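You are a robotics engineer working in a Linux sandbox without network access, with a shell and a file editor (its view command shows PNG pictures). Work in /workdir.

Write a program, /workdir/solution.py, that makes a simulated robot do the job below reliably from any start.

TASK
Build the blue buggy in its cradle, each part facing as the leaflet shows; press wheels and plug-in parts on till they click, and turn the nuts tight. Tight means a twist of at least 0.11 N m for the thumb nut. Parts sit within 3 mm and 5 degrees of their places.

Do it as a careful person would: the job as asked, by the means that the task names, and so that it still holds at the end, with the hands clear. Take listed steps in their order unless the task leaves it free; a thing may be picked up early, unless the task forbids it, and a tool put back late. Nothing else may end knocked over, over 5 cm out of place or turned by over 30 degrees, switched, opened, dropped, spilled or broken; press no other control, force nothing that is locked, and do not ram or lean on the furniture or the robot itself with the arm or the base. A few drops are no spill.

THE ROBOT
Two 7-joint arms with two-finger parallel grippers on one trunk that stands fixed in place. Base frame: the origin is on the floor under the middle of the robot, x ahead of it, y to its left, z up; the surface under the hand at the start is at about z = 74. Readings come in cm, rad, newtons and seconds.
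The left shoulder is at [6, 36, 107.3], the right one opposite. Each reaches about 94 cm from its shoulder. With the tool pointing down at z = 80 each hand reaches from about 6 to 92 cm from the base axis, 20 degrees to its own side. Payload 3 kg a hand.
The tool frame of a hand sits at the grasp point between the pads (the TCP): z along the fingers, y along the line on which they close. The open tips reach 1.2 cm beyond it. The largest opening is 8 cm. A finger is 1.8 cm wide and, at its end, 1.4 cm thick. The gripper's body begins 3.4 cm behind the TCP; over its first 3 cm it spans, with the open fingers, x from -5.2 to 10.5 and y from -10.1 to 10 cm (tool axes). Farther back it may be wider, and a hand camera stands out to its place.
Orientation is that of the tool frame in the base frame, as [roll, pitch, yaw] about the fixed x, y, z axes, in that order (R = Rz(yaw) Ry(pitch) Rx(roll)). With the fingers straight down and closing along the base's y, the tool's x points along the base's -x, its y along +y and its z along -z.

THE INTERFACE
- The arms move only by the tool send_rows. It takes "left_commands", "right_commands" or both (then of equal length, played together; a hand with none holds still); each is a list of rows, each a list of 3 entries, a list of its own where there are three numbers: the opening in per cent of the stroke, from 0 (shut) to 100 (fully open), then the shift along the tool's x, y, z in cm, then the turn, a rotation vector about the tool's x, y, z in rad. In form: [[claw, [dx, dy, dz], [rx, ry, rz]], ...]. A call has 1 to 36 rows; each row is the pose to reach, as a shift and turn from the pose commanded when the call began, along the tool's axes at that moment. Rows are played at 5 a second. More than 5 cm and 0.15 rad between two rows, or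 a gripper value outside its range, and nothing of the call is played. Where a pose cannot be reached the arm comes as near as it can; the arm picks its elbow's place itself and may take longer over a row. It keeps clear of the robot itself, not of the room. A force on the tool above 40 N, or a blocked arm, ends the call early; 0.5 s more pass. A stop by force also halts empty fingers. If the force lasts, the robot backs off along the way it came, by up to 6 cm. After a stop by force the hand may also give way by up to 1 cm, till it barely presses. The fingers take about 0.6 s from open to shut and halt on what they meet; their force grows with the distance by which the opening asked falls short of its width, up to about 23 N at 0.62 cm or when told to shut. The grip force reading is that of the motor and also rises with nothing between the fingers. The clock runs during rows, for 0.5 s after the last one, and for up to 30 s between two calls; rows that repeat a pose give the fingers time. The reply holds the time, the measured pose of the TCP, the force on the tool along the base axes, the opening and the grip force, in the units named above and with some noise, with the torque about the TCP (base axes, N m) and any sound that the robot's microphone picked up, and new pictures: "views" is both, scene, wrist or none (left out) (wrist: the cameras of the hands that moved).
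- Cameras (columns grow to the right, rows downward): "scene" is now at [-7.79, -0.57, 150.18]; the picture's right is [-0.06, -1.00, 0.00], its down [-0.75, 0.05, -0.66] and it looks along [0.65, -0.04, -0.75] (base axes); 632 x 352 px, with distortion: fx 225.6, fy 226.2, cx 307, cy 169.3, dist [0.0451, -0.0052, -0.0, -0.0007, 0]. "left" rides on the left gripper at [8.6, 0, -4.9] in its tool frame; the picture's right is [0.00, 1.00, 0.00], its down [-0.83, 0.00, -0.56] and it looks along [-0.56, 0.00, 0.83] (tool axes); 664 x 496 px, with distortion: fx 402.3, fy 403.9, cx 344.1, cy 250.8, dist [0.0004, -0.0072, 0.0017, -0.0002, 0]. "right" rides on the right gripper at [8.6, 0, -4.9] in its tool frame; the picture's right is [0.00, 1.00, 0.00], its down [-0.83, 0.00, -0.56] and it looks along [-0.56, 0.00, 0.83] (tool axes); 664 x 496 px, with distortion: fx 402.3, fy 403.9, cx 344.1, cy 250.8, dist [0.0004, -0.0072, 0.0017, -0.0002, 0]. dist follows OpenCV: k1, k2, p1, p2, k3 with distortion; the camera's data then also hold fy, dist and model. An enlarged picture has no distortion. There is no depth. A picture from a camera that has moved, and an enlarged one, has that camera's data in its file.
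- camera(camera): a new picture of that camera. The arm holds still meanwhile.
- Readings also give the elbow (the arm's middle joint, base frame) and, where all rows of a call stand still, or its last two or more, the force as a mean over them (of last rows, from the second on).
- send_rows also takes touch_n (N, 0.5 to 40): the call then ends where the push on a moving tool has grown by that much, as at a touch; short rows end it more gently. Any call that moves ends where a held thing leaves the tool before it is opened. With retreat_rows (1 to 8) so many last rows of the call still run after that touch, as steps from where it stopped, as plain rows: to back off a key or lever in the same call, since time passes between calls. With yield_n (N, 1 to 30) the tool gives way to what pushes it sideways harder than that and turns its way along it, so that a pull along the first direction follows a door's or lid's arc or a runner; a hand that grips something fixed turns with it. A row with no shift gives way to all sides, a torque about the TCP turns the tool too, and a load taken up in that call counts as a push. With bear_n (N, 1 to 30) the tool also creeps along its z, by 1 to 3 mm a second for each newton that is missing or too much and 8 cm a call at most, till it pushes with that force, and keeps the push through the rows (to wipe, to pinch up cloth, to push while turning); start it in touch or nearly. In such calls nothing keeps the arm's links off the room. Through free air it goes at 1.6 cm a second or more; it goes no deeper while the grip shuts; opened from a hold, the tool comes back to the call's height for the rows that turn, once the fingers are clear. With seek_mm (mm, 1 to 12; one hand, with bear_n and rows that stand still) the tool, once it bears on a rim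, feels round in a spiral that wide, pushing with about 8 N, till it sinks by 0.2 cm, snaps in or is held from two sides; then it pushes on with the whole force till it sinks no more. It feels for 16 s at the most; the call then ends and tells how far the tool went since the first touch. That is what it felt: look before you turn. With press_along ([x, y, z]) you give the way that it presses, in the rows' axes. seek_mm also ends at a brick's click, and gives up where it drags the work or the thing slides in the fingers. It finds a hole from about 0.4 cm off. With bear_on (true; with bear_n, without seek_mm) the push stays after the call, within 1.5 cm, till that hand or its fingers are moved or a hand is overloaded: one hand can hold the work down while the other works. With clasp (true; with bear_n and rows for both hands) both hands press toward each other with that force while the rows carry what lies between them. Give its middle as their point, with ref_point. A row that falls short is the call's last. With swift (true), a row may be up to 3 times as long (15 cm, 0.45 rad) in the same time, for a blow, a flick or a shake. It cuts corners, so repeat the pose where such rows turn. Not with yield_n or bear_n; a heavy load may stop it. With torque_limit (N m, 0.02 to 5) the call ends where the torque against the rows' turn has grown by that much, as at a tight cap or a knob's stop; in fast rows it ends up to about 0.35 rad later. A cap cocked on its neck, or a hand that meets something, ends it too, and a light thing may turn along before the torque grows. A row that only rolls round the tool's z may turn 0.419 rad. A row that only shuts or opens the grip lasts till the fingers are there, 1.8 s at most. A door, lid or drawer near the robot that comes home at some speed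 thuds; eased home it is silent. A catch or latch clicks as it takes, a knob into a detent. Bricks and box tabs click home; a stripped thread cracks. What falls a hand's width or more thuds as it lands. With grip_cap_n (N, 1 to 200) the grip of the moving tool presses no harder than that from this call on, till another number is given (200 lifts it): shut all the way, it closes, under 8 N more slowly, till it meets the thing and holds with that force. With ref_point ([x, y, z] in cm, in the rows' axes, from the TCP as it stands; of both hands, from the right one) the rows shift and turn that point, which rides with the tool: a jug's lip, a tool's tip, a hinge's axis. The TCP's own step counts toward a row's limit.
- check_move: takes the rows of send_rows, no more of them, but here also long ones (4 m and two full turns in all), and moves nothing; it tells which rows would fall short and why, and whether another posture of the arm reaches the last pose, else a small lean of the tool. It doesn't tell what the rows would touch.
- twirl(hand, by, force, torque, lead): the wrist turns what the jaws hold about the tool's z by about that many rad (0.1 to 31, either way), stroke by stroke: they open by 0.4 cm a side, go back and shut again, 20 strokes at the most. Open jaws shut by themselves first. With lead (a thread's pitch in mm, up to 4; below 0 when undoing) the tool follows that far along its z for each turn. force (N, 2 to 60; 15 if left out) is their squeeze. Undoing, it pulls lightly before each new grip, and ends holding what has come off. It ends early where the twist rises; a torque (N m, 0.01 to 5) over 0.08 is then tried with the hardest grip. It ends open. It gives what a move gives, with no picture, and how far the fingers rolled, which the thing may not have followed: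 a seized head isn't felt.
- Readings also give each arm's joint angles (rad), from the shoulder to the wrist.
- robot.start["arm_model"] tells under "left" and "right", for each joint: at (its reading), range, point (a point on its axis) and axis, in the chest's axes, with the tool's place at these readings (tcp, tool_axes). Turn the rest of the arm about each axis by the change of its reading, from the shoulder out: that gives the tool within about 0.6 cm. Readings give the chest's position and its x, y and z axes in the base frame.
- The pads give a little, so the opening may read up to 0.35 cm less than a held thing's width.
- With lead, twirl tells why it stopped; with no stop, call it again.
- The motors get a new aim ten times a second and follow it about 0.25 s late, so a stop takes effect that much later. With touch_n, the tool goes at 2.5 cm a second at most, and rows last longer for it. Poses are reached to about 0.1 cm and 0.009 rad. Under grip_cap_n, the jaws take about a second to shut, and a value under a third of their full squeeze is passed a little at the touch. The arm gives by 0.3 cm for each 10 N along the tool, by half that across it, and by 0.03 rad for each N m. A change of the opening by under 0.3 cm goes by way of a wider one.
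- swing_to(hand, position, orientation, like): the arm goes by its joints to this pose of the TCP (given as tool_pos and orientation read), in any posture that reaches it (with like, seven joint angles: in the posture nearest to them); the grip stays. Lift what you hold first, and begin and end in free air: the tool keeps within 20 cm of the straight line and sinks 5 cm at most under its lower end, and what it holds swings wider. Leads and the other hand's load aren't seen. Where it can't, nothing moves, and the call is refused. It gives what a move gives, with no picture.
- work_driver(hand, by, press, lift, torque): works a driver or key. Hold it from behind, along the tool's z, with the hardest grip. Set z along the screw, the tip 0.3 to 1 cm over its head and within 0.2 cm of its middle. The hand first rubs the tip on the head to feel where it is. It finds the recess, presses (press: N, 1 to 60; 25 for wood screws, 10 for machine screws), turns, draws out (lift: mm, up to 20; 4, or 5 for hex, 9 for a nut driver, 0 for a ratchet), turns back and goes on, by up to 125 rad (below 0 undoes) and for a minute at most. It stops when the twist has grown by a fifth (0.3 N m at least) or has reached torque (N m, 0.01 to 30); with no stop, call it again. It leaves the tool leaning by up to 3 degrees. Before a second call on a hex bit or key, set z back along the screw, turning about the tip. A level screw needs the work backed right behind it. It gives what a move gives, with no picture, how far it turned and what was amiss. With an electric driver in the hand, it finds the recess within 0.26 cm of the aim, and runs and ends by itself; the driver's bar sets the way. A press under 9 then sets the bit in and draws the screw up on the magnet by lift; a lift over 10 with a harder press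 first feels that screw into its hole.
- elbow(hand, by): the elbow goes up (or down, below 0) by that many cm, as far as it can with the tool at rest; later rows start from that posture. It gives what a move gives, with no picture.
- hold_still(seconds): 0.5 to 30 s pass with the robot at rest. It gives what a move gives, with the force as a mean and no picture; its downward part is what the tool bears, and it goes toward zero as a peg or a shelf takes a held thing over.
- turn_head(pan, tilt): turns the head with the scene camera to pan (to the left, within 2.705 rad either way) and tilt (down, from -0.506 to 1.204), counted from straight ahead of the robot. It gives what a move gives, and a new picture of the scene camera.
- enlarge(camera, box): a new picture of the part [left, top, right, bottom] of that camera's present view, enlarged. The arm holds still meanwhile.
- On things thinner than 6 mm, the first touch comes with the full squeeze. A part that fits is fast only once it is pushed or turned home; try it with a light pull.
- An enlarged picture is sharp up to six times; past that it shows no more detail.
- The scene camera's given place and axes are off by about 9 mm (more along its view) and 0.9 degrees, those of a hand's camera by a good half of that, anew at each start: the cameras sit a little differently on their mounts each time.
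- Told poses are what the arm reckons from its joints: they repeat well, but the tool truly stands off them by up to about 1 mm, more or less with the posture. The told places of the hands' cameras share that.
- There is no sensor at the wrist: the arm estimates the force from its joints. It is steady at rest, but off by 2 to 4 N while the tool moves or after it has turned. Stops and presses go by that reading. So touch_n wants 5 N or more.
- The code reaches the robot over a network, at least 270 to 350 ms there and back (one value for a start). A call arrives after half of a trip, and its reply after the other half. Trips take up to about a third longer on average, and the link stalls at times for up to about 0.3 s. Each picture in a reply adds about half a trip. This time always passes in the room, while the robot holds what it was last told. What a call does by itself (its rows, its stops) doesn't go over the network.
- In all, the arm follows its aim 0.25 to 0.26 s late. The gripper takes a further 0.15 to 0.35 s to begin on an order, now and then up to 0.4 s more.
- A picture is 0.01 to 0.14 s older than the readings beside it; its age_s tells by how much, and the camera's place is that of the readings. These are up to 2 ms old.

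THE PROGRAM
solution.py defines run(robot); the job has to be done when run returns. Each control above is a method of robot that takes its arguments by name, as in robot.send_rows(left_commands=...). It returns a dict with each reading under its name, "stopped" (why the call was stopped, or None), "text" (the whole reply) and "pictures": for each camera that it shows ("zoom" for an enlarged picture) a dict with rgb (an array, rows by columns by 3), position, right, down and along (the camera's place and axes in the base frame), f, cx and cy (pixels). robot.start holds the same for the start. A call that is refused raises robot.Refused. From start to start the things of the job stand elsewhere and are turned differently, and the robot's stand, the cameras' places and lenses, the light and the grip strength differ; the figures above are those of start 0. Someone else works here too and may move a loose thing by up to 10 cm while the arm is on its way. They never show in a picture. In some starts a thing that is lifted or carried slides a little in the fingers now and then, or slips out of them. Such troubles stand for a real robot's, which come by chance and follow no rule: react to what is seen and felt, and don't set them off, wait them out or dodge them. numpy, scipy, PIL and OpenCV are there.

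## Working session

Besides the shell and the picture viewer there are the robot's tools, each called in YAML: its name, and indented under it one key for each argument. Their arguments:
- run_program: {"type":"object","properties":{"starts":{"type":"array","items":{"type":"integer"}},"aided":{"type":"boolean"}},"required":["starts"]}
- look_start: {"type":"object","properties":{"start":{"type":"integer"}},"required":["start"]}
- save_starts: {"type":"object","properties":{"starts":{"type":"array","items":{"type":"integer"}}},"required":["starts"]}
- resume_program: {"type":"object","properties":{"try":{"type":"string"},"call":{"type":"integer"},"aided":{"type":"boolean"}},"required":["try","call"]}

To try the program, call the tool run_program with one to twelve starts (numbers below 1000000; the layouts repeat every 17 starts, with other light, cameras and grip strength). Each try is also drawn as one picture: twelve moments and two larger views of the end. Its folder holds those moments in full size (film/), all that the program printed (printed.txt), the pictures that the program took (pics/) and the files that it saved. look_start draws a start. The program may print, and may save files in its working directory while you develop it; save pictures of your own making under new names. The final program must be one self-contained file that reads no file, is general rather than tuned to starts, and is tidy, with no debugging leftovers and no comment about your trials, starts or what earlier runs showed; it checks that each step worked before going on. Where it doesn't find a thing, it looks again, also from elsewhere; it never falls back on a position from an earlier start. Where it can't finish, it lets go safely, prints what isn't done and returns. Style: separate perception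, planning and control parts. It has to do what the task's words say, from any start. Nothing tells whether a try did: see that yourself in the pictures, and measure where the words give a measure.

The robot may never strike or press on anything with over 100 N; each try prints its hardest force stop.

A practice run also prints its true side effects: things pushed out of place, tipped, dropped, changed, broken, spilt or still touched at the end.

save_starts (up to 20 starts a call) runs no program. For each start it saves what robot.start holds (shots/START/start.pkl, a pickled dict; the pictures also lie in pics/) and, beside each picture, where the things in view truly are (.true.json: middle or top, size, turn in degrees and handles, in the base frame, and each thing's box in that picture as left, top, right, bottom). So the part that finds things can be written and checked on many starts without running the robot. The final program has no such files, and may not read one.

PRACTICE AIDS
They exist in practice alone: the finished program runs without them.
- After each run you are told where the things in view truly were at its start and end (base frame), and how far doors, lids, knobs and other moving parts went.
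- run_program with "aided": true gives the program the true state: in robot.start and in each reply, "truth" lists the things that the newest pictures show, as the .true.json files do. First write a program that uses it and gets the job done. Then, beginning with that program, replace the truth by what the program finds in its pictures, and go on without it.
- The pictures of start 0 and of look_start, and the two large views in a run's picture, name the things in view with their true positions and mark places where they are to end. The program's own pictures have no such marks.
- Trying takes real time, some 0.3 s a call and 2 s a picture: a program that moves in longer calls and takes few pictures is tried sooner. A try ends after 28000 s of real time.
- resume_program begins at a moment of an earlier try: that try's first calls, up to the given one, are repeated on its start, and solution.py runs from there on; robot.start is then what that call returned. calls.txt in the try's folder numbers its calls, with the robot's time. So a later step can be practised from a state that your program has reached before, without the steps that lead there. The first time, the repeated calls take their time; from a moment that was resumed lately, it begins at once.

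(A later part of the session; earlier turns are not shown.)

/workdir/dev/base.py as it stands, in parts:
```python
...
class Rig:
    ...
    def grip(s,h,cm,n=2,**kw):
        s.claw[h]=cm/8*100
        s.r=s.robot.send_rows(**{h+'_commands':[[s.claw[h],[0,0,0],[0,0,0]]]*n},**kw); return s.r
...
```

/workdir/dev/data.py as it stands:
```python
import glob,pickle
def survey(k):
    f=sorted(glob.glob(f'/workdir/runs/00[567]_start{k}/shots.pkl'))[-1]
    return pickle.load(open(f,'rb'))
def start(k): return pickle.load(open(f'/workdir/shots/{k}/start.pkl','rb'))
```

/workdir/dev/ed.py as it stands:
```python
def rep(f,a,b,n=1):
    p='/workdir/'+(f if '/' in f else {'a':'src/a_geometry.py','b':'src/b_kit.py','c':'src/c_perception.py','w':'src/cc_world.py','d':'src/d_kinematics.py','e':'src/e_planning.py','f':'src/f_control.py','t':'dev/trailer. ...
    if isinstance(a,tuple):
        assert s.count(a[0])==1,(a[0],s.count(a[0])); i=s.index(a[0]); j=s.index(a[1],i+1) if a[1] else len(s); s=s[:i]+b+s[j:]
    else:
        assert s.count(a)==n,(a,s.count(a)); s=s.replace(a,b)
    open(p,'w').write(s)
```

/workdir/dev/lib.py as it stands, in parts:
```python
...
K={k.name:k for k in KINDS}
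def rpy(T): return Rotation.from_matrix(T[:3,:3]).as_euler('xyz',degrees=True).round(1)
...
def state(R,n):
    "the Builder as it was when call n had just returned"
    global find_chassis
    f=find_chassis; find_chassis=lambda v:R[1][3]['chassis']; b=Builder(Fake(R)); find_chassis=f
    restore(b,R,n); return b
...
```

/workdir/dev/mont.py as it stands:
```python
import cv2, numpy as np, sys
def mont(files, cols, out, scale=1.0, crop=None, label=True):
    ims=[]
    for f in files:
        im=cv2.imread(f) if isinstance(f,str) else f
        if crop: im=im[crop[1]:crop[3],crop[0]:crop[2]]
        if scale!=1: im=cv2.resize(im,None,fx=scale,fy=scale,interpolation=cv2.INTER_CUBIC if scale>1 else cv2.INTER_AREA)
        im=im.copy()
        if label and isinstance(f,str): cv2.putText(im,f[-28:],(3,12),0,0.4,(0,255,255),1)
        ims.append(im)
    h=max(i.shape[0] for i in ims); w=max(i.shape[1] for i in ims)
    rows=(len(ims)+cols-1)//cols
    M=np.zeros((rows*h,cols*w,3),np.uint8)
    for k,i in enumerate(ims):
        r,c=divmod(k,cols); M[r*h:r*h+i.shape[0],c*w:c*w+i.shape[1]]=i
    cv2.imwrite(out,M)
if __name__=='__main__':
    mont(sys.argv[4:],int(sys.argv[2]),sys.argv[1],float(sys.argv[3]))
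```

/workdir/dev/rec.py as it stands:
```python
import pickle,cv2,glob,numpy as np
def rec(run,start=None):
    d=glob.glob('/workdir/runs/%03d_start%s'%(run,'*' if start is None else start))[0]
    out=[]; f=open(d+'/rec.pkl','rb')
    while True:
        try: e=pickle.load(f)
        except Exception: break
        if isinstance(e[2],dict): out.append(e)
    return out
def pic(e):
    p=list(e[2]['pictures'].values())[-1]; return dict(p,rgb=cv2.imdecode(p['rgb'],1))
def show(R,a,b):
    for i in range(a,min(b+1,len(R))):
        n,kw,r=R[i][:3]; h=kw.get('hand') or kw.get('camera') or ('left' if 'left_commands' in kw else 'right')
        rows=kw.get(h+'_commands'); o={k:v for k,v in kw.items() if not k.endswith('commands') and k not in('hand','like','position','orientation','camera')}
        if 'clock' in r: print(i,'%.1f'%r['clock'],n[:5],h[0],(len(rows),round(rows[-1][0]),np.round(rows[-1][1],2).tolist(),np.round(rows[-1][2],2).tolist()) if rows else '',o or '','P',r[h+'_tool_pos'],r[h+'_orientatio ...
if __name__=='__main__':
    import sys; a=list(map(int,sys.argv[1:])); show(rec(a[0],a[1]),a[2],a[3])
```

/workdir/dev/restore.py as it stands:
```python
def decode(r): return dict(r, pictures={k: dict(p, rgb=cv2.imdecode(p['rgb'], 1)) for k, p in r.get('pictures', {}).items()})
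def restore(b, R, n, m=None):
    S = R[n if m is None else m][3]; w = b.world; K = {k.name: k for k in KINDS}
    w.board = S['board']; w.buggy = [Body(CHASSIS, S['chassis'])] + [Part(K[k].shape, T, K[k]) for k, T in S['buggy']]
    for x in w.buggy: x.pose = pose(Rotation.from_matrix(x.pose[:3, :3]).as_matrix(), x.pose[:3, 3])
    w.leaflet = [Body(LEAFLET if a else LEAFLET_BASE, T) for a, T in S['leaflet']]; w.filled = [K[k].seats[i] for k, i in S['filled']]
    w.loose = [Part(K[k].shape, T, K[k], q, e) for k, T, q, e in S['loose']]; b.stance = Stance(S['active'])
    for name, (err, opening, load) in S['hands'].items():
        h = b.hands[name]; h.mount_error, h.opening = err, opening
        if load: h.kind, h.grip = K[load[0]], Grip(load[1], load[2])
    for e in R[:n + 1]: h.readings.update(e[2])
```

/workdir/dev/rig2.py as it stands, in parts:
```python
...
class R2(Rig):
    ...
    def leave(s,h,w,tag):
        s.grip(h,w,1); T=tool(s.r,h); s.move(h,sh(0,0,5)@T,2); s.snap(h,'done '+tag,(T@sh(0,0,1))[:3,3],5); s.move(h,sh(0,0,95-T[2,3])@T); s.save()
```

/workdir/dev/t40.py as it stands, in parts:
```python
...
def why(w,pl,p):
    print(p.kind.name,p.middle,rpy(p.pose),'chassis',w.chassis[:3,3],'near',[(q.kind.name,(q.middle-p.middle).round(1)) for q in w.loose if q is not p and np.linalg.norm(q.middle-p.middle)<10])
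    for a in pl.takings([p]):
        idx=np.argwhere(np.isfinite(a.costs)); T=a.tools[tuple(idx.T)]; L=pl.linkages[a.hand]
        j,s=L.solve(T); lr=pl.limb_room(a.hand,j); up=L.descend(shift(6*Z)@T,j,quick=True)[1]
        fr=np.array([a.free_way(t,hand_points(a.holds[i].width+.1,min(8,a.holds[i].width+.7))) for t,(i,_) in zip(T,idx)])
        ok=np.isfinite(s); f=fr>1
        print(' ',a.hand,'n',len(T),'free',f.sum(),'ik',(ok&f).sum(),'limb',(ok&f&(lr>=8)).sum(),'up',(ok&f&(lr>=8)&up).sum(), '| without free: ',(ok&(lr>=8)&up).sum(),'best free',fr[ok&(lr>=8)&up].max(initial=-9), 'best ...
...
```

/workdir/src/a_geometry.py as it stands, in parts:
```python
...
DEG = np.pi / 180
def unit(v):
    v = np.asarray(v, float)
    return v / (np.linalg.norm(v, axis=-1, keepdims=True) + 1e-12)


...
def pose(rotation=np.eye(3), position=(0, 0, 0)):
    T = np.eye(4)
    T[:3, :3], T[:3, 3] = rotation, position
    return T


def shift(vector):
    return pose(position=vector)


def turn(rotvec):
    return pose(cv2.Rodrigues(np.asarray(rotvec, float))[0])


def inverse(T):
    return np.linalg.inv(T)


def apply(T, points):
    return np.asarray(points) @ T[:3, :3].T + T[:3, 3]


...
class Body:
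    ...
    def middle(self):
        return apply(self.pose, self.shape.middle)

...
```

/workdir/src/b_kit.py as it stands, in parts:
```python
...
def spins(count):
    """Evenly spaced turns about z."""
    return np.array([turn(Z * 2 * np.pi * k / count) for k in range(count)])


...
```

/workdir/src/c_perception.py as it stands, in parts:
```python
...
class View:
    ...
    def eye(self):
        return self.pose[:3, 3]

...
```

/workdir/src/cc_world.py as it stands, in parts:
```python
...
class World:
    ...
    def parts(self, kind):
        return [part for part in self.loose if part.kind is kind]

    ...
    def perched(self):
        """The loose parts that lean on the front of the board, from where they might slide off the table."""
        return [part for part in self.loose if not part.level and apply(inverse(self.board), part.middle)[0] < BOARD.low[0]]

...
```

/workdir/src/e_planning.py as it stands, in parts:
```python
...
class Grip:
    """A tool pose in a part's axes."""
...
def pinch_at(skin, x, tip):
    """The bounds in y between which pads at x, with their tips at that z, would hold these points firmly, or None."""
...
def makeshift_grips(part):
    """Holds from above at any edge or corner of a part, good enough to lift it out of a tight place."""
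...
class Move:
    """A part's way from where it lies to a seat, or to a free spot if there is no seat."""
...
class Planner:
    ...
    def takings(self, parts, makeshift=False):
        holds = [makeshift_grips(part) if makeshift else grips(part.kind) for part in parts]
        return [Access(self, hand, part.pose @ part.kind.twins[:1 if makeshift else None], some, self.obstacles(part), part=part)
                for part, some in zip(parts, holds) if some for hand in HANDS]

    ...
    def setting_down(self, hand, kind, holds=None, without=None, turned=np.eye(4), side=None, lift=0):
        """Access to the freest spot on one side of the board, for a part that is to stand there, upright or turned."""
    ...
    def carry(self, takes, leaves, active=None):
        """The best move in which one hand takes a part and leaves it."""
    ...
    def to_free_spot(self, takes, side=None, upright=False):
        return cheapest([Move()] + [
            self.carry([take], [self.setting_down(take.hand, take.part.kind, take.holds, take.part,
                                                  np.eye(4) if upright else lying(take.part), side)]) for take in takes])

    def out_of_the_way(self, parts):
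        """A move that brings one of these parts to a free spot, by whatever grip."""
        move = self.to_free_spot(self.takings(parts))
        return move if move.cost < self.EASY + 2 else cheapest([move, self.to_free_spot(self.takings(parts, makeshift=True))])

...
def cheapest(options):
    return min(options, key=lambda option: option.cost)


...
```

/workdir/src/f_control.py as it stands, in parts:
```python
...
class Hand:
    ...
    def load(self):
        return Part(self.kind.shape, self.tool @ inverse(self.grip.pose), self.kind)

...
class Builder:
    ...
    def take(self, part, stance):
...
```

```bash
cd /workdir && sed -n '/^def outline/,/^def calibrate/p' src/c_perception.py | head -130; sed -n '/^def calibrate/,/^class Relief/p' src/c_perception.py | head -50
```

```text
def outline(body, view, others):
    """Points on the edges of a body that a view should show, and the directions of these edges."""
    eye = apply(inverse(body.pose), view.eye)
    points, tangents = shown_edges(body.shape, eye, min(0.3, 5 * np.linalg.norm(eye) / view.focal))
    points, tangents = apply(body.pose, points), tangents @ body.pose[:3, :3].T
    depth = first_hits(others + view.hand, view.eye, unit(points - view.eye))[0]
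    shown = view.contains(view.project(points), 5) & (depth > np.linalg.norm(points - view.eye, axis=1) - 0.1)
    return points[shown], tangents[shown]


@dataclass
class Fit:
    """How a set of bodies matched the pictures."""
    agreement: float
    information: np.ndarray


def fit_edges(bodies, views, others=(), reach=0.4, slack=(0.5, 0.3), axes=np.eye(3)):
    """Moves the bodies as one till their outlines lie on the edges in the views.

    slack is how far their place and their turn may be off beforehand, as two numbers or as six along axes.
    """
    root = np.kron(np.eye(2), axes) / np.repeat(slack, 6 // len(slack))
    stiffness, moved = root @ root.T, np.zeros(6)
    for width in np.geomspace(reach, 0.1, 3 + round(2 * np.log2(reach / 0.1))):
        pivot, rows = bodies[0].middle, [np.zeros((0, 9))]
        for view, body in itertools.product(views, bodies):
            points, tangents = outline(body, view, [b for b in [*bodies, *others] if b is not body])
            if len(points):
                local = view.local(points)
                pixels, scale = view.pixels(local), view.focal / local[:, 2]
                normals = unit(view.project(points + 0.01 * tangents) - pixels)[:, ::-1] * [1, -1]
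                offset, clarity = view.find_edges(pixels, normals, max(2, width * np.median(scale)))
                push = np.c_[normals, -dot(normals, local[:, :2]) / local[:, 2]] @ view.pose[:3, :3].T
                rows.append(np.c_[push, np.cross(points - pivot, push), offset / scale, clarity, np.hypot(0.7 / scale, 0.025)])
        rows = np.vstack(rows)
        J, (offset, clarity, noise), step = rows[:, :6], rows[:, 6:].T, np.zeros(6)
        for tolerance in width * np.array([1, 0.6, 0.4, 0.3]):
            weight = clarity / (2 * noise * (1 + ((offset - J @ step) / np.hypot(tolerance, noise)) ** 2)) ** 2
            information = J.T @ (J * weight[:, None])
            step = np.linalg.solve(information + stiffness, J.T @ (weight * offset) - stiffness @ moved)
        moved += step
        for body in bodies:
            body.pose = nudged(shift(pivot), step) @ shift(-pivot) @ body.pose
    return Fit(np.sum(clarity * np.exp(-((offset - J @ step) / (2 * noise)) ** 2)) / (len(J) + 5), information)


def seen_from(view, shape, poses):
    """For each pose: the line of sight, and the turn (transposed) and shift into the camera's axes."""
    seen = np.float32(inverse(view.pose) @ poses)
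    R, p = seen[:, :3, :3], seen[:, None, :3, 3]
    return ((-(p @ R)[:, 0] - shape.middle) @ SIGHTS.T).argmax(1), R.transpose(0, 2, 1), p


def paint_score(shape, views, poses):
    """For each pose, the share of the shape for which the views speak, less that against which they speak."""
    points, paints, areas = appearance(shape)
    score = np.zeros(len(poses))
    for view in views:
        sight, R, p = seen_from(view, shape, poses)
        score += areas[sight] * view.evidence(points[sight] @ R + p, paints[sight]).mean(1)
    return score / (areas.mean() * len(views))


class Sketch:
    """The directions of the edges that a view shows round a spot, as doubled angles."""

    SCALE = 10

    def __init__(self, view, spot, radius):
        self.view, self.half = view, int(radius * self.SCALE)
        self.zoom = self.SCALE * view.local(spot)[2] / view.focal
        self.offset = np.float32(self.half - self.zoom * view.project(spot))
        patch = cv2.warpAffine(cv2.GaussianBlur(np.float32(view.rgb), (0, 0), 0.7 / self.zoom),
                               np.c_[self.zoom * np.eye(2), self.offset], (2 * self.half + 1,) * 2,
                               borderMode=cv2.BORDER_REPLICATE)
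        down, right = np.gradient(np.log(patch + 25), axis=(0, 1))
        doubled = ((right + 1j * down) ** 2).sum(2)
        self.field = ndimage.gaussian_filter(doubled / (np.abs(doubled) + 0.0025), 1.0)

    def score(self, shape, poses, edges=None):
        """For each pose, how well the shape's edges (or the given ones) follow those of the picture, up to 1."""
        sight, R, p = seen_from(self.view, shape, poses)
        edges = contours(shape)[sight] if edges is None else np.float32(edges)
        local, tangents = edges[..., :3] @ R + p, edges[..., 3:] @ R
        way = (tangents[..., :2] * local[..., 2:] - local[..., :2] * tangents[..., 2:]).view(np.complex64)[..., 0] ** 2
        cell = np.clip(np.int32(self.view.pixels(local) * self.zoom + self.offset + 0.5), 0, 2 * self.half)
        return -np.mean((self.field[cell[..., 1], cell[..., 0]] * way.conj()).real / (np.abs(way) + 1e-9), 1)


def rating(shape, spot, views):
    """A quick function that rates rows of poses near a spot by paints and edges."""
    sketches = [Sketch(view, spot, 2 * shape.radius + 3) for view in views]
    return lambda poses: paint_score(shape, views, poses) + 2 * np.mean([s.score(shape, poses) for s in sketches], 0)


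def climb(shape, poses, rate, spread, relief=None, rounds=7, tries=40):
    """Improves each pose's rating by ever smaller random steps; on a relief the shape also sinks."""
    random = np.random.default_rng(0)
    for scale in 0.7 ** np.arange(rounds):
        steps = random.normal(size=(len(poses), tries, 6)) * spread * scale
        steps[:, 0], steps[:, ::2, 3:5] = 0, 0
        near = stirred(np.repeat(poses, tries, 0), shape.middle, steps.reshape(-1, 6))
        near = relief.settle(shape, near) if relief else near
        scores = rate(near)
        heights = (near @ shift(shape.middle))[:, 2, 3].reshape(-1, tries)
        sinking = np.clip(heights[:, :1] - heights, -0.3, 0.15)
        best = np.arange(len(poses)) * tries + (scores.reshape(-1, tries) + 0.6 * sinking).argmax(1)
        poses = near[best]
    return poses, scores[best]


def search_level(shape, guess, views, extent):
    """The best pose for a shape within extent (x, y and turn about z) of a guess."""
    poses = stirred(guess, shape.middle, level_steps(extent))
    rate = functools.partial(paint_score, shape, views)
    spread = np.array([extent[0], extent[1], 0, 0, 0, 3 * extent[2]]) / 15
    poses, scores = climb(shape, poses[np.argsort(-rate(poses))[:4]], rate, spread)
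    return poses[scores.argmax()]


def calibrate(chassis, views):
def calibrate(chassis, views):
    """The chassis pose and the cameras' mount errors that bring all views into accord, and how many views each has."""
    measures = []
    for camera, name in enumerate(views):
        for view in views[name]:
            body = Body(CHASSIS, search_level(CHASSIS, chassis, [view], (2.5, 2.5, 0.1)))
            fit = fit_edges([body], [view], reach=0.8, slack=(2, 0.1))
            if fit.agreement > 0.45:
                floor = np.diag(np.repeat([0.03, 0.002], 3) ** 2)
                whiten = np.linalg.inv(np.linalg.cholesky(np.linalg.inv(fit.information) + floor))
                measures.append((camera, view.told, inverse(view.pose) @ body.pose @ shift(CHASSIS.middle), whiten))

    def unpack(x):
        return nudged(chassis, x[:6]), [nudged(np.eye(4), step) for step in x[6:].reshape(-1, 6)]

    def misfit(x):
        found, mounts = unpack(x)
        middle = found @ shift(CHASSIS.middle)
        level = [(found[2, 3] + TABLE_LEVEL - TABLE_HEIGHT) / 0.1, *found[:2, 2] / 0.002]
        return np.concatenate([whiten @ step_between(middle, told @ mounts[camera] @ seen)
                               for camera, told, seen, whiten in measures]
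                              + [level, x[6:] / np.resize(np.repeat([0.5, 0.01], 3), len(x) - 6)])

    found, mounts = unpack(optimize.least_squares(misfit, np.zeros(6 + 6 * len(views)), loss='soft_l1', x_scale='jac').x)
    mounts = [shift(NEAR_BIAS) @ mount for mount in mounts]
    return found, dict(zip(views, mounts)), np.bincount([measure[0] for measure in measures], minlength=len(views))


class Relief:
```

```bash
cd /workdir && sed -n '/257 663s/,/326 845s/p' runs/042_start206/log.txt | cut -c1-170;  sed -n '/PLAN deck/,/seated deck/p' runs/042_start206/log.txt | cut -c1-170
```

```text
257 663s buggy 0.75 [-0. 0.09 0.06] [0. 0.1 -1.6] True
257 663s seated nut [-0.01 -0.02 0.04] [0.1 -0.2 -0. ] q1.02
257 663s PLAN nut [36. 42.5 74.5] [0 0 -150] q0.90 | l lean0 w2.0 c3.3 | l lean0 w2.0 c0.3 [-5.8 -3.6] 1s
261 672s confirm True nut [35.9 42.6 74.5] [0 0 -150] q0.90 err[0.05 0.06 -0.11] [-0.01 0.04 0.01] [0. -0. 0.] q [1. 1.01]
263 678s gap 1.78 38.3
264 680s TROUBLE the nut slipped in the fingers
272 696s found nut [32.4 42.8 74.5] [-180 0 -166] q0.86 err[0.09 0.03 -0.11]
272 696s stock: missing [] chassis [43.05 6.1 78.38]
276 707s examine nut [32.4 42.8 74.5] [-180 0 -161] q0.88 err[0.12 -0.01 -0.05] 2 moved 0.08 0.00
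276 707s PLAN nut [24.9 30.3 74.5] [0 0 -162] q0.81 | l lean34 w2.0 c2.0 | l lean34 w2.0 c1.0 SPOT 5s
279 721s confirm True nut [25. 30.4 74.5] [0 0 -162] q0.81 err[0.06 0.05 -0.14] [0.02 0.02 0. ] [-0. -0. 0.] q [0.94 0.97]
281 726s gap 1.73 38.0
283 729s swing_to stopped (left hand): the held thing left the tool F [1.4, 0.1, -1.5]
283 729s TROUBLE the nut slipped in the fingers
293 746s found nut [27. 27.1 74.7] [-30 -22 112] q0.97 err[0. 0.09 -0.07]
293 746s stock: missing [] chassis [43.05 6.1 78.38]
297 753s examine nut [26.9 27.1 74.8] [-36 5 152] q1.00 err[-0.05 0.05 -0.01] 2 moved 0.09 0.02
297 753s PLAN None | - | - SPOT 97s
297 753s TROUBLE no hand can get at the nut
306 802s stock: missing [] chassis [43.05 6.1 78.38]
314 818s stock: missing [] chassis [43.05 6.1 78.38]
320 831s examine nut [32.4 42.8 74.5] [180 0 36] q0.88 err[0.11 -0.02 -0.06] 2 moved 0.01 0.00
326 845s examine nut [26.9 27.1 74.8] [-35 7 153] q1.00 err[-0.06 0.08 -0.04] 2 moved 0.04 0.00
147 303s PLAN deck [50.1 -9. 77.3] [0 0 0] q0.98 | l lean0 w1.4 c0.6 | l lean0 w1.4 c0.0 [0. 0.] 0s
150 307s confirm True deck [50. -9. 77.4] [0 0 0] q0.98 err[0.04 0.01 -0.02] [-0.03 -0.01 0.09] [-0. 0. -0.1] q [0.92 0.9 ]
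152 312s gap 1.31 38.1
153 314s TROUBLE the deck slipped in the fingers
161 329s found deck [50.4 -9. 77.3] [0 0 0] q1.07 err[0.06 -0.01 -0.12]
161 329s stock: missing [] chassis [42.99 6.09 78.36]
161 329s PLAN deck [50.4 -9. 77.3] [0 0 0] q1.07 | l lean0 w1.4 c0.6 | l lean0 w1.4 c0.0 [0. 0.] 0s
164 335s confirm True deck [50.3 -9. 77.4] [0 0 0] q1.07 err[-0.03 -0.02 -0.03] [-0.09 -0.01 0.09] [-0. 0.1 -0. ] q [0.94 0.93]
166 340s TROUBLE the fingers closed to 0.0 cm on the deck
174 355s forgot deck [50.3 -9. 77.4] [0 0 0] q0.00 err[6.77 -2.82 -0.03]
174 355s found deck [43.5 -6.2 77.3] [0 0 0] q1.07 err[0.04 0.01 -0.14]
174 355s stock: missing [] chassis [42.99 6.09 78.36]
174 355s PLAN deck [43.5 -6.2 77.3] [0 0 0] q1.07 | l lean0 w1.4 c0.2 | l lean0 w1.4 c0.0 [0. 0.] 0s
177 361s confirm True deck [43.5 -6.2 77.4] [0 0 0] q1.07 err[0.01 0.01 -0.04] [-0.04 0. 0.1 ] [-0.1 0.1 0. ] q [0.66 0.67]
179 366s gap 1.31 37.8
182 371s held [-0.01 -0.11 0.01] [0.2 0.5 0.1] q [0.8 0.8] err [0.01 0. -0.02]
182 371s buggy 0.72 [-0.05 0.09 0.04] [-0. 0.1 0.2] True
184 374s held [0.03 0.12 -0.02] [0. 0.1 0. ] q [0.81 0.81] err [0.01 -0.01 -0.03]
184 374s buggy 0.72 [-0.06 0.1 0.04] [-0. 0.1 0.2] True
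185 379s push True [0.05 -0.01 0.07] [0.1 0.2 0.1] dF [-4.8 -1.2 3.9]
188 384s buggy 0.62 [-0. 0.06 0.02] [-0. 0.1 0.1] True
188 384s seated deck [-0.02 0. 0.13] [-0.3 -0. 0.3] q0.75
```

```bash
cd /workdir && cat dev/t31.py; cat dev/t40.py; cat src/d_kinematics.py; cat dev/ed.py
```

```text
"drop coverage: each kind on each face"
exec(open('/workdir/dev/lib.py').read())
k=15; c,err,b,l,P=pickle.load(open(f'/workdir/dev/stock{k}.pkl','rb')); rnd=np.random.default_rng(int(sys.argv[1]))
F={'motor':[Y,-Y],'battery':[Y,-Z,X],'spacer':[X,X],'deck':[-Z],'nut':[X,X,-Z],'wheel':[-Z,X],'computer':[-Z,Y,X],'driver':[-Z,Y,X,-X,(0,1,1.4),(1,0,-1),(0,1,-1)],'sensor':[X,-X,Y,-Z],'strip':[Y,-Z]}
for name in sys.argv[2:]:
  kind=K[name]
  for up in F[name]:
    w=World(c); w.leaflet=[Body(LEAFLET,l),Body(LEAFLET_BASE,l@inverse(LEAFLET_LEAN))]; i=KINDS.index(kind)
    for kk in KINDS[:i]:
        for s in kk.seats: w.fill(kk,s)
    for s in kind.seats[1:]: w.fill(kind,s)
    w.loose=[Part(K[n].shape,T,K[n]) for n,T in P if KINDS.index(K[n])>i]; rel=Relief(w.fixtures(),c[:3,3])
    while True:
        T=shift(c[:3,3]+(rnd.uniform(-10,11),rnd.choice([-1,1])*rnd.uniform(14,28),0))@turn(Z*rnd.uniform(0,7))@turn(aligning(unit(up)+1e-6,Z))@shift(-kind.shape.middle)
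        p=Part(kind.shape,rel.settle(kind.shape,T[None])[0],kind)
        if all(overlap(p,o)<-0.3 for o in w.loose+w.fixtures()[2:4]): break
    w.loose.append(p); pl=Planner(start_data(k),w); t=time.time(); out=[]
    for it in range(3):
        m=pl.next_move([p],w.open_seats(kind))
        if not m: out.append('NONE'); break
        L=lambda s:'%s%.0f/w%.1f'%(s.hand[0],np.arccos(np.clip(-s.tool[2,2],-1,1))/DEG,s.grip.width)
        out.append('%s%s>%s c%.1f %s'%('' if m.part is p else m.part.kind.name,L(m.take),L(m.leave),m.cost,'spot' if m.seat is None else 'SEAT'))
        if m.seat is not None: break
        m.part.pose=rel.settle(m.part.shape,levelled(m.part.shape,m.leave.tool@inverse(m.leave.grip.pose))[None])[0]
    print(name,np.array(up),out,'%.0fs'%(time.time()-t),flush=True)
"why no plan: layout kind x y"
exec(open('/workdir/dev/lib.py').read())
def setup(k,name,xy=None):
    c,err,b,l,P=pickle.load(open(f'/workdir/dev/stock{k}.pkl','rb')); kind=K[name]; i=KINDS.index(kind)
    w=World(c); w.leaflet=[Body(LEAFLET,l),Body(LEAFLET_BASE,l@inverse(LEAFLET_LEAN))]
    for kk in KINDS[:i]:
        for s in kk.seats: w.fill(kk,s)
    w.loose=[Part(K[n].shape,T,K[n]) for n,T in P if KINDS.index(K[n])>=i]
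    p=min(w.parts(kind),key=lambda p:np.linalg.norm(p.middle[:2]-xy) if xy else 0)
    w.loose=[q for q in w.loose if q.kind is not kind or q is p]
    return w,Planner(start_data(k),w),p
def why(w,pl,p):
    print(p.kind.name,p.middle,rpy(p.pose),'chassis',w.chassis[:3,3],'near',[(q.kind.name,(q.middle-p.middle).round(1)) for q in w.loose if q is not p and np.linalg.norm(q.middle-p.middle)<10])
    for a in pl.takings([p]):
        idx=np.argwhere(np.isfinite(a.costs)); T=a.tools[tuple(idx.T)]; L=pl.linkages[a.hand]
        j,s=L.solve(T); lr=pl.limb_room(a.hand,j); up=L.descend(shift(6*Z)@T,j,quick=True)[1]
        fr=np.array([a.free_way(t,hand_points(a.holds[i].width+.1,min(8,a.holds[i].width+.7))) for t,(i,_) in zip(T,idx)])
        ok=np.isfinite(s); f=fr>1
        print(' ',a.hand,'n',len(T),'free',f.sum(),'ik',(ok&f).sum(),'limb',(ok&f&(lr>=8)).sum(),'up',(ok&f&(lr>=8)&up).sum(), '| without free: ',(ok&(lr>=8)&up).sum(),'best free',fr[ok&(lr>=8)&up].max(initial=-9), 'best limb',lr[ok&f].max(initial=-9))
if __name__=='__main__':
  for a in sys.argv[1:]:
    a=a.split(','); why(*setup(int(a[0]),a[1],[float(x) for x in a[2:]]))


# ======================================================================================
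# Planning
# ======================================================================================

HANDS = {'left': 1, 'right': -1}


class Linkage:
    """The kinematics of one arm. It prefers postures with the elbow straight up."""

    MARGIN = 0.1

    def __init__(self, start, hand):
        model = start['arm_model'][hand]
        chest = pose(np.transpose(start['chest axes']), start['chest position'])
        self.zero = np.array(model['at'])
        self.lowest, self.highest = np.transpose(model['range']) + [[self.MARGIN], [-self.MARGIN]]
        self.points = apply(chest, model['point'])
        self.axes = unit(model['axis'] @ chest[:3, :3].T)
        axes = Rotation.from_matrix(chest[:3, :3] @ np.transpose(model['tool_axes']))
        self.tool = pose(axes.as_matrix(), apply(chest, model['tcp']))

    def forward(self, joints):
        """Tool poses, joint points and joint axes for rows of joint angles."""
        R, p = np.tile(np.eye(3), (len(joints), 1, 1)), np.zeros((len(joints), 3))
        points, axes = [], []
        for point, axis, angle in zip(self.points, self.axes, (joints - self.zero).T[:, :, None, None]):
            points.append(R @ point + p)
            axes.append(R @ axis)
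            K = np.cross(np.eye(3), axis)
            R = R @ (np.eye(3) + np.sin(angle) * K + (1 - np.cos(angle)) * (K @ K))
            p = points[-1] - R @ point
        tools = np.tile(np.eye(4), (len(joints), 1, 1))
        tools[:, :3, :3], tools[:, :3, 3] = R, p
        return tools @ self.tool, np.stack(points, 1), np.stack(axes, 1)

    def tool_at(self, joints):
        return self.forward(joints[None])[0][0]

    def descend(self, targets, joints, quick=False):
        """Joint angles near the given ones that reach the targets, and whether they do."""
        for posture_weight in ([] if quick else [4] * 14 + [0.5] * 4) + [0] * 6:
            tools, points, axes = self.forward(joints)
            twist = Rotation.from_matrix(targets[:, :3, :3] @ tools[:, :3, :3].transpose(0, 2, 1)).as_rotvec()
            error = np.c_[targets[:, :3, 3] - tools[:, :3, 3], 25 * twist]
            J = np.concatenate([np.cross(axes, tools[:, None, :3, 3] - points), 25 * axes], 2)
            pull = posture_weight ** 2 * np.eye(7)[2]
            step = np.linalg.solve(J @ J.transpose(0, 2, 1) + np.diag(pull + 4),
                                   J @ error[:, :, None] - (pull * joints)[:, :, None])[:, :, 0]
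            step /= np.maximum(1, np.abs(step).max(1, keepdims=True) / 0.5)
            joints = np.clip(joints + step, self.lowest, self.highest)
        return joints, np.linalg.norm(error, axis=1) < 0.15

    def solve(self, targets):
        """For each tool pose the easiest posture and its strain (infinite where there is none)."""
        targets = np.reshape(targets, (-1, 4, 4))
        guesses = np.tile([[0, 0.3, 0, 2.1, roll, 0.9, 0] for roll in (0, 1.4, -1.4)], (len(targets), 1))
        wanted = np.repeat(targets, 3, 0)
        reach = wanted[:, :3, 3] - 20 * wanted[:, :3, 2] - self.points[0]
        guesses[:, 0] = np.arctan2(reach[:, 1], reach[:, 0]) * self.axes[0, 2]
        tools, _, axes = self.forward(guesses)
        have, want = tools[:, :3, :2].transpose(0, 2, 1), wanted[:, :3, :2].transpose(0, 2, 1)
        spin = np.arctan2(dot(np.cross(have, want).sum(1), axes[:, 6]), dot(have, want).sum(1))
        middle = (self.lowest + self.highest) / 2
        guesses[:, 6] = (spin - middle[6] + np.pi) % (2 * np.pi) - np.pi + middle[6]
        joints, reached = self.descend(wanted, np.clip(guesses, self.lowest, self.highest))
        room = np.minimum(joints - self.lowest, self.highest - joints)
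        strain = (joints ** 2 @ [0, 0, 1, 0, 0.15, 0, 0.03] + 2 * np.maximum(0, 0.35 - room).sum(1)
                  + 3 * np.maximum(0, 0.3 - joints[:, 5]) + 2 * np.maximum(0, 1 - joints[:, 3]))
        strain = np.where(reached, strain, np.inf).reshape(-1, 3)
        return joints.reshape(-1, 3, 7)[np.arange(len(targets)), strain.argmin(1)], strain.min(1)

    def limbs(self, joints):
        """Points along the middle of the arm, from the elbow to the hand, for rows of joint angles."""
        tools, points, _ = self.forward(np.atleast_2d(joints))
        tips, along = tools[:, :3, 3], tools[:, :3, 2]
        forearm = [points[:, 3] + share * (points[:, 4] - points[:, 3]) for share in np.linspace(0, 1, 6)]
        return np.stack(forearm + [tips - back * along for back in (25, 19, 13)], 1)
def rep(f,a,b,n=1):
    p='/workdir/'+(f if '/' in f else {'a':'src/a_geometry.py','b':'src/b_kit.py','c':'src/c_perception.py','w':'src/cc_world.py','d':'src/d_kinematics.py','e':'src/e_planning.py','f':'src/f_control.py','t':'dev/trailer.py'}[f]); s=open(p).read()
    if isinstance(a,tuple):
        assert s.count(a[0])==1,(a[0],s.count(a[0])); i=s.index(a[0]); j=s.index(a[1],i+1) if a[1] else len(s); s=s[:i]+b+s[j:]
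    else:
        assert s.count(a)==n,(a,s.count(a)); s=s.replace(a,b)
    open(p,'w').write(s)
```

```bash
cd /workdir && rm -f dev/v.png && cat > /tmp/t.py <<'EOF'
exec(open('/workdir/dev/lib.py').read())
R=rec(42,206); ims=[]
for n in range(283,298):
    if R[n][2].get('pictures'): ims.append(cv2.resize(pic(R[n])['rgb'][::-1,::-1,::-1],(400,300)))
ims+= [0*ims[0]]*(6-len(ims))
cv2.imwrite('/workdir/dev/v.png',np.vstack([np.hstack(ims[:3]),np.hstack(ims[3:6])]))
pickle.dump([e if i<2 else (e[0],e[1],dict(e[2],pictures={}),e[3]) for i,e in enumerate(R[:299])],open('/tmp/r206.pkl','wb'))
EOF
python /tmp/t.py
```

```text
(no output)
```

View /workdir/dev/v.png

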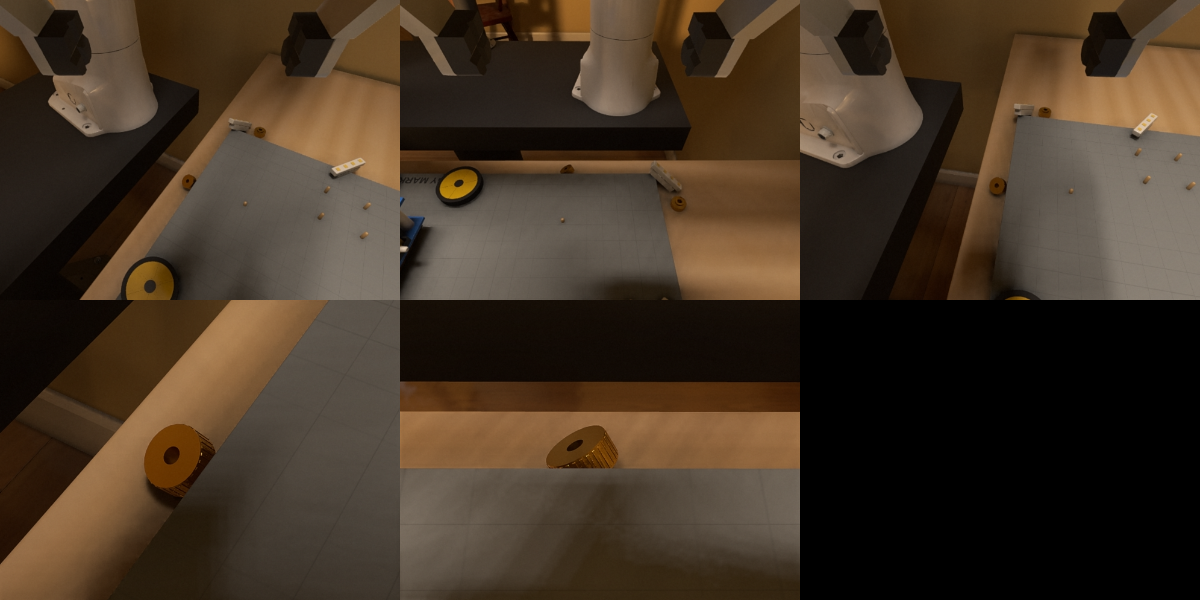

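```bash
cd /workdir && cat > /tmp/t.py <<'EOF'
__name__='x'
exec(open('/workdir/dev/t40.py').read())
R=pickle.load(open('/tmp/r206.pkl','rb')); b=state(R,298); w=b.world; pl=b.planner
print('board',w.board[:3,3],rpy(w.board),[ (p.kind.name,p.middle) for p in w.perched()])
for p in w.parts(K['nut'])+[min(w.parts(K['strip']),key=lambda p:p.middle[0])]:
    why(w,pl,p)
    t=time.time(); g=makeshift_grips(p); print('  makeshift',len(g))
    for a in pl.takings([p],makeshift=True):
        S=[a.best(k) for k in range(len(a.holds))]; print('  ',a.hand,sum(map(bool,S)),min(s.cost for s in S),'%.0fs'%(time.time()-t))
    t=time.time(); m=pl.out_of_the_way([p]); print('  out',m.cost,'%.0fs'%(time.time()-t))
EOF
python /tmp/t.py
```

```text
board [43.05  6.02 78.32] [ 0.  -0.1 -0. ] [('nut', array([26.95, 27.05, 74.79]))]
nut [32.42 42.79 74.55] [-180.    -0.  -161.3] chassis [43.05  6.1  78.38] near [('strip', array([-3.5, -1.6,  1.3]))]
  left n 1416 free 0 ik 0 limb 0 up 0 | without free:  653 best free 1 best limb -9.0
  right n 1416 free 0 ik 0 limb 0 up 0 | without free:  87 best free 1 best limb -9.0
  makeshift 1856
   left 12 1.6818041114036708 3s
   right 0 inf 4s
  out 3.420817587744613 180s
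nut [26.95 27.05 74.79] [-35.5   5.4 151.7] chassis [43.05  6.1  78.38] near []
  left n 1268 free 0 ik 0 limb 0 up 0 | without free:  376 best free 1 best limb -9.0
  right n 1268 free 0 ik 0 limb 0 up 0 | without free:  344 best free 1 best limb -9.0
  makeshift 726
   left 0 inf 1s
   right 0 inf 1s
  out inf 64s
strip [28.94 41.16 75.84] [-11.9  35.4  62.5] chassis [43.05  6.1  78.38] near [('nut', array([ 3.5,  1.6, -1.3]))]
  left n 270 free 96 ik 33 limb 32 up 14 | without free:  63 best free 4.0 best limb 29.082207886516144
  right n 270 free 96 ik 44 limb 0 up 0 | without free:  0 best free -9.0 best limb 7.882419425742082
  makeshift 382
   left 53 1.1464652171995993 1s
   right 0 inf 1s
  out 1.5098589931033564 6s
```

```bash
cd /workdir && cat > /tmp/e.py <<'EOF'
import sys; sys.path.insert(0,'/workdir/dev')
from ed import rep
rep('c','/ (len(J) + 5), information)','/ (len(J) + 5), information + stiffness)')
rep('e',('def pinch_at(','@dataclass(eq=False)\nclass Stance'),'''def pinch_at(skin, x, tip):
    """The bounds in y at which pads at x, with their tips at that z, meet these points, and how askew they meet them."""
    inner, outer = (skin[(np.abs(skin[:, 0] - x) < 0.9 + margin) & (skin[:, 2] < tip + margin)] for margin in (-0.25, 0.15))
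    bounds = outer[:, 1].min(), outer[:, 1].max()
    first, second = (inner[np.abs(inner[:, 1] - bound) < 0.04, ::2] for bound in bounds)
    return bounds, np.linalg.norm(first[:, None] - second, axis=2).min(initial=np.inf) / max(np.ptp(bounds), 0.1)


def makeshift_grips(part):
    """Holds from above at any edge or corner of a part, good enough to lift it out of a tight place."""
    found, axes = [], np.concatenate((part.pose @ part.kind.twins)[:, :3, :3], 1).T
    axes = unit(np.unique(np.r_[axes, -axes].round(3), axis=0))
    closings = [(axis, 0) for axis in axes if abs(axis[2]) < 0.3]
    closings += [(axis, 1) for axis in spins(12)[:, :3, 0] if np.max(axes @ axis) < np.cos(8 * DEG)]
    for (closing, cost), lean in itertools.product(closings, np.radians(range(-45, 50, 15))):
        approach = unit(closing[2] * closing - Z)
        frame = pose(np.c_[np.cross(closing, approach), closing, approach], part.middle) @ turn(lean * Y)
        skin = apply(inverse(frame), part.skin)
        for x, bite in itertools.product(np.linspace(skin[:, 0].min() - 0.3, skin[:, 0].max() + 0.3, 9), (1.4, 0.95, 0.6, 0.35)):
            tip = skin[np.abs(skin[:, 0] - x) < 0.9, 2].min() + bite
            bounds, askew = pinch_at(skin, x, tip)
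            if askew < 0.4 and 0.6 < np.ptp(bounds) < 7:
                tool = frame @ shift((x, np.mean(bounds), tip - 1.2))
                found.append(Grip(inverse(part.pose) @ tool, round(np.ptp(bounds), 1),
                                  cost + 0.3 * abs(x) + 0.3 / bite + 3 * (askew > 0.15)))
    return found


''')
rep('e','''            cost = extra + leave.best(k).cost
            if cost + take.bounds[k] < best.cost and cost + take.best(k).cost < best.cost:
                best = Move(take.part, take.best(k), leave.best(k), leave.seat, cost + take.best(k).cost)
''','''            quicker, slower = sorted((leave, take), key=lambda access: access.costs.size)
            cost = extra + quicker.best(k).cost
            if cost + slower.bounds[k] < best.cost and cost + slower.best(k).cost < best.cost:
                best = Move(take.part, take.best(k), leave.best(k), leave.seat, cost + slower.best(k).cost)
''')
EOF
python /tmp/e.py && python /tmp/t.py
```

```text
board [43.05  6.02 78.32] [ 0.  -0.1 -0. ] [('nut', array([26.95, 27.05, 74.79]))]
nut [32.42 42.79 74.55] [-180.    -0.  -161.3] chassis [43.05  6.1  78.38] near [('strip', array([-3.5, -1.6,  1.3]))]
  left n 1416 free 0 ik 0 limb 0 up 0 | without free:  653 best free 1 best limb -9.0
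  right n 1416 free 0 ik 0 limb 0 up 0 | without free:  87 best free 1 best limb -9.0
  makeshift 1856
   left 12 1.6818041114036708 2s
   right 0 inf 3s
  out 3.420817587744613 6s
nut [26.95 27.05 74.79] [-35.5   5.4 151.7] chassis [43.05  6.1  78.38] near []
  left n 1268 free 0 ik 0 limb 0 up 0 | without free:  376 best free 1 best limb -9.0
  right n 1268 free 0 ik 0 limb 0 up 0 | without free:  344 best free 1 best limb -9.0
  makeshift 1022
   left 1 1.838480571064756 1s
   right 3 1.4737316400221092 2s
  out inf 4s
strip [28.94 41.16 75.84] [-11.9  35.4  62.5] chassis [43.05  6.1  78.38] near [('nut', array([ 3.5,  1.6, -1.3]))]
  left n 270 free 96 ik 33 limb 32 up 14 | without free:  63 best free 4.0 best limb 29.082207886516144
  right n 270 free 96 ik 44 limb 0 up 0 | without free:  0 best free -9.0 best limb 7.882419425742082
  makeshift 390
   left 54 1.0934742920362315 1s
   right 0 inf 1s
  out 1.5098589931033564 0s
```

```bash
cd /workdir && cat > /tmp/e.py <<'EOF'
import sys; sys.path.insert(0,'/workdir/dev')
from ed import rep
rep('e','spins(12)[:, :3, 0] if np.max(axes @ axis) < np.cos(8 * DEG)]','ROUND[:, :3, 0] if np.max(axes @ axis) < np.cos(8 * DEG)]')
rep('e',('    def to_free_spot(','    def from_hand_to_hand'),'''    def to_free_spot(self, takes, turned, side=None):
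        """The best move by one of these ways of taking a part to a free spot, where it is left as turned(part) says."""
        return cheapest([Move()] + [
            self.carry([take], [self.setting_down(take.hand, take.part.kind, take.holds, take.part, turned(take.part), side)])
            for take in takes])

    def out_of_the_way(self, parts):
        """A move that brings one of these parts to a free spot, by whatever grip."""
        move = self.to_free_spot(self.takings(parts), lying)
        if move.cost < self.EASY + 2:
            return move
        takes = self.takings(parts, makeshift=True)
        return cheapest([move, self.to_free_spot(takes, lying)]) or self.to_free_spot(takes, lambda part: pose(part.pose[:3, :3]))

''')
rep('e','self.to_free_spot(takes, side, upright=True)','self.to_free_spot(takes, lambda part: np.eye(4), side)')
rep('e','self.to_free_spot(takes, side))','self.to_free_spot(takes, lying, side))')
EOF
python /tmp/e.py && python /tmp/t.py | grep -v "left n\|right n"; sed -n '/^class Relief/,/^def judge/p' src/c_perception.py
```

```text
board [43.05  6.02 78.32] [ 0.  -0.1 -0. ] [('nut', array([26.95, 27.05, 74.79]))]
nut [32.42 42.79 74.55] [-180.    -0.  -161.3] chassis [43.05  6.1  78.38] near [('strip', array([-3.5, -1.6,  1.3]))]
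  makeshift 1856
   left 12 1.6818041114036708 3s
   right 0 inf 4s
  out 3.420817587744613 6s
nut [26.95 27.05 74.79] [-35.5   5.4 151.7] chassis [43.05  6.1  78.38] near []
  makeshift 1322
   left 1 1.838480571064756 2s
   right 3 1.4737316400221092 3s
  out 3.0351576680402266 5s
strip [28.94 41.16 75.84] [-11.9  35.4  62.5] chassis [43.05  6.1  78.38] near [('nut', array([ 3.5,  1.6, -1.3]))]
  makeshift 390
   left 54 1.0934742920362315 2s
   right 0 inf 2s
  out 1.5098589931033564 1s
class Relief:
    """The heights of known bodies over the part of the table where the kit lies."""

    STEP = 0.25

    def __init__(self, bodies, centre):
        self.corner = centre[:2] - (21, 54)
        self.grid = np.stack(np.mgrid[0:54:self.STEP, 0:108:self.STEP], -1) + self.corner
        eye = centre + 1e4 * Z
        rays = unit(np.insert(self.grid, 2, centre[2], -1) - eye)
        depth, paint = (a.reshape(rays.shape[:2]) for a in first_hits(bodies, eye, rays.reshape(-1, 3)))
        paper = paint == PAINT_NAMES.index('paper')
        self.open = ~ndimage.binary_dilation(paper, iterations=4)
        heights = np.where(paper | (paint < 0), TABLE_HEIGHT, eye[2] + depth * rays[..., 2])
        self.heights = cv2.erode(np.float32(heights), None)

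    def height(self, points):
        cell = np.clip(np.int32((points[..., :2] - self.corner) / self.STEP + 0.5), 0, np.array(self.heights.shape) - 1)
        return self.heights[cell[..., 0], cell[..., 1]]

    def settle(self, shape, poses):
        """The poses, raised or lowered till the shape just rests on the relief."""
        feet = shape.feet @ poses[:, :3, :3].transpose(0, 2, 1) + poses[:, None, :3, 3]
        poses[:, 2, 3] += (self.height(feet) - feet[..., 2]).max(1)
        return poses

    def spots(self, kind, views):
        """Places where the views show unexplained paint of this kind, the likeliest first."""
        size = 0.35 * np.median(kind.shape.high - kind.shape.low) / self.STEP
        response = 0
        for lift in 0.7, 1.6, 3.2:
            points = np.float32(np.dstack([self.grid, self.heights + lift]))
            votes = np.array([view.evidence(view.local(points), PAINT_NAMES.index(kind.paint)) for view in views])
            share = np.float32(np.maximum(votes, 0).sum(0) / (np.count_nonzero(votes, 0) + 0.7)) ** 2 * self.open
            response = np.maximum(response, cv2.GaussianBlur(share, (0, 0), size) - 0.9 * cv2.GaussianBlur(share, (0, 0), 2.5 * size))
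        peaks = (response == ndimage.maximum_filter(response, int(2 * size) + 7)) & (response > 0.01) & self.open
        return np.dstack([self.grid, self.heights + 1])[peaks][np.argsort(-response[peaks])]


def distinct(kind, poses, scores, count):
    """The best poses that differ from each other in place or turn, whatever the part's symmetry."""
    chosen, scores, middles = [], np.array(scores), (poses @ shift(kind.shape.middle))[:, :3, 3]
    while len(chosen) < count and np.isfinite(scores.max()):
        best = scores.argmax()
        chosen.append(poses[best])
        alike = np.einsum('nij,tij->nt', poses[:, :3, :3], (poses[best] @ kind.twins)[:, :3, :3]).max(1)
        near = np.linalg.norm(middles - middles[best], axis=1) < 0.45 * kind.shape.radius
        scores[near & (alike > 1 + 2 * np.cos(35 * DEG))] = -np.inf
    return np.array(chosen)


@dataclass(eq=False)
class Part(Body):
    """A part of the kit as it was seen, and how sure that is."""
    kind: Kind = None
    quality: float = 0.0
    examined: bool = False

    @property
    def level(self):
        return np.abs(self.pose[2, :3]).max() > np.cos(2 * DEG)

    @property
    def upright(self):
        ups = [1, *self.kind.twins[:, 2, 2], *(seat[2, 2] for seat in self.kind.seats)]
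        return np.max(np.multiply(ups, self.pose[2, 2])) > np.cos(2 * DEG)


def judge(part, views, others, **options):
```

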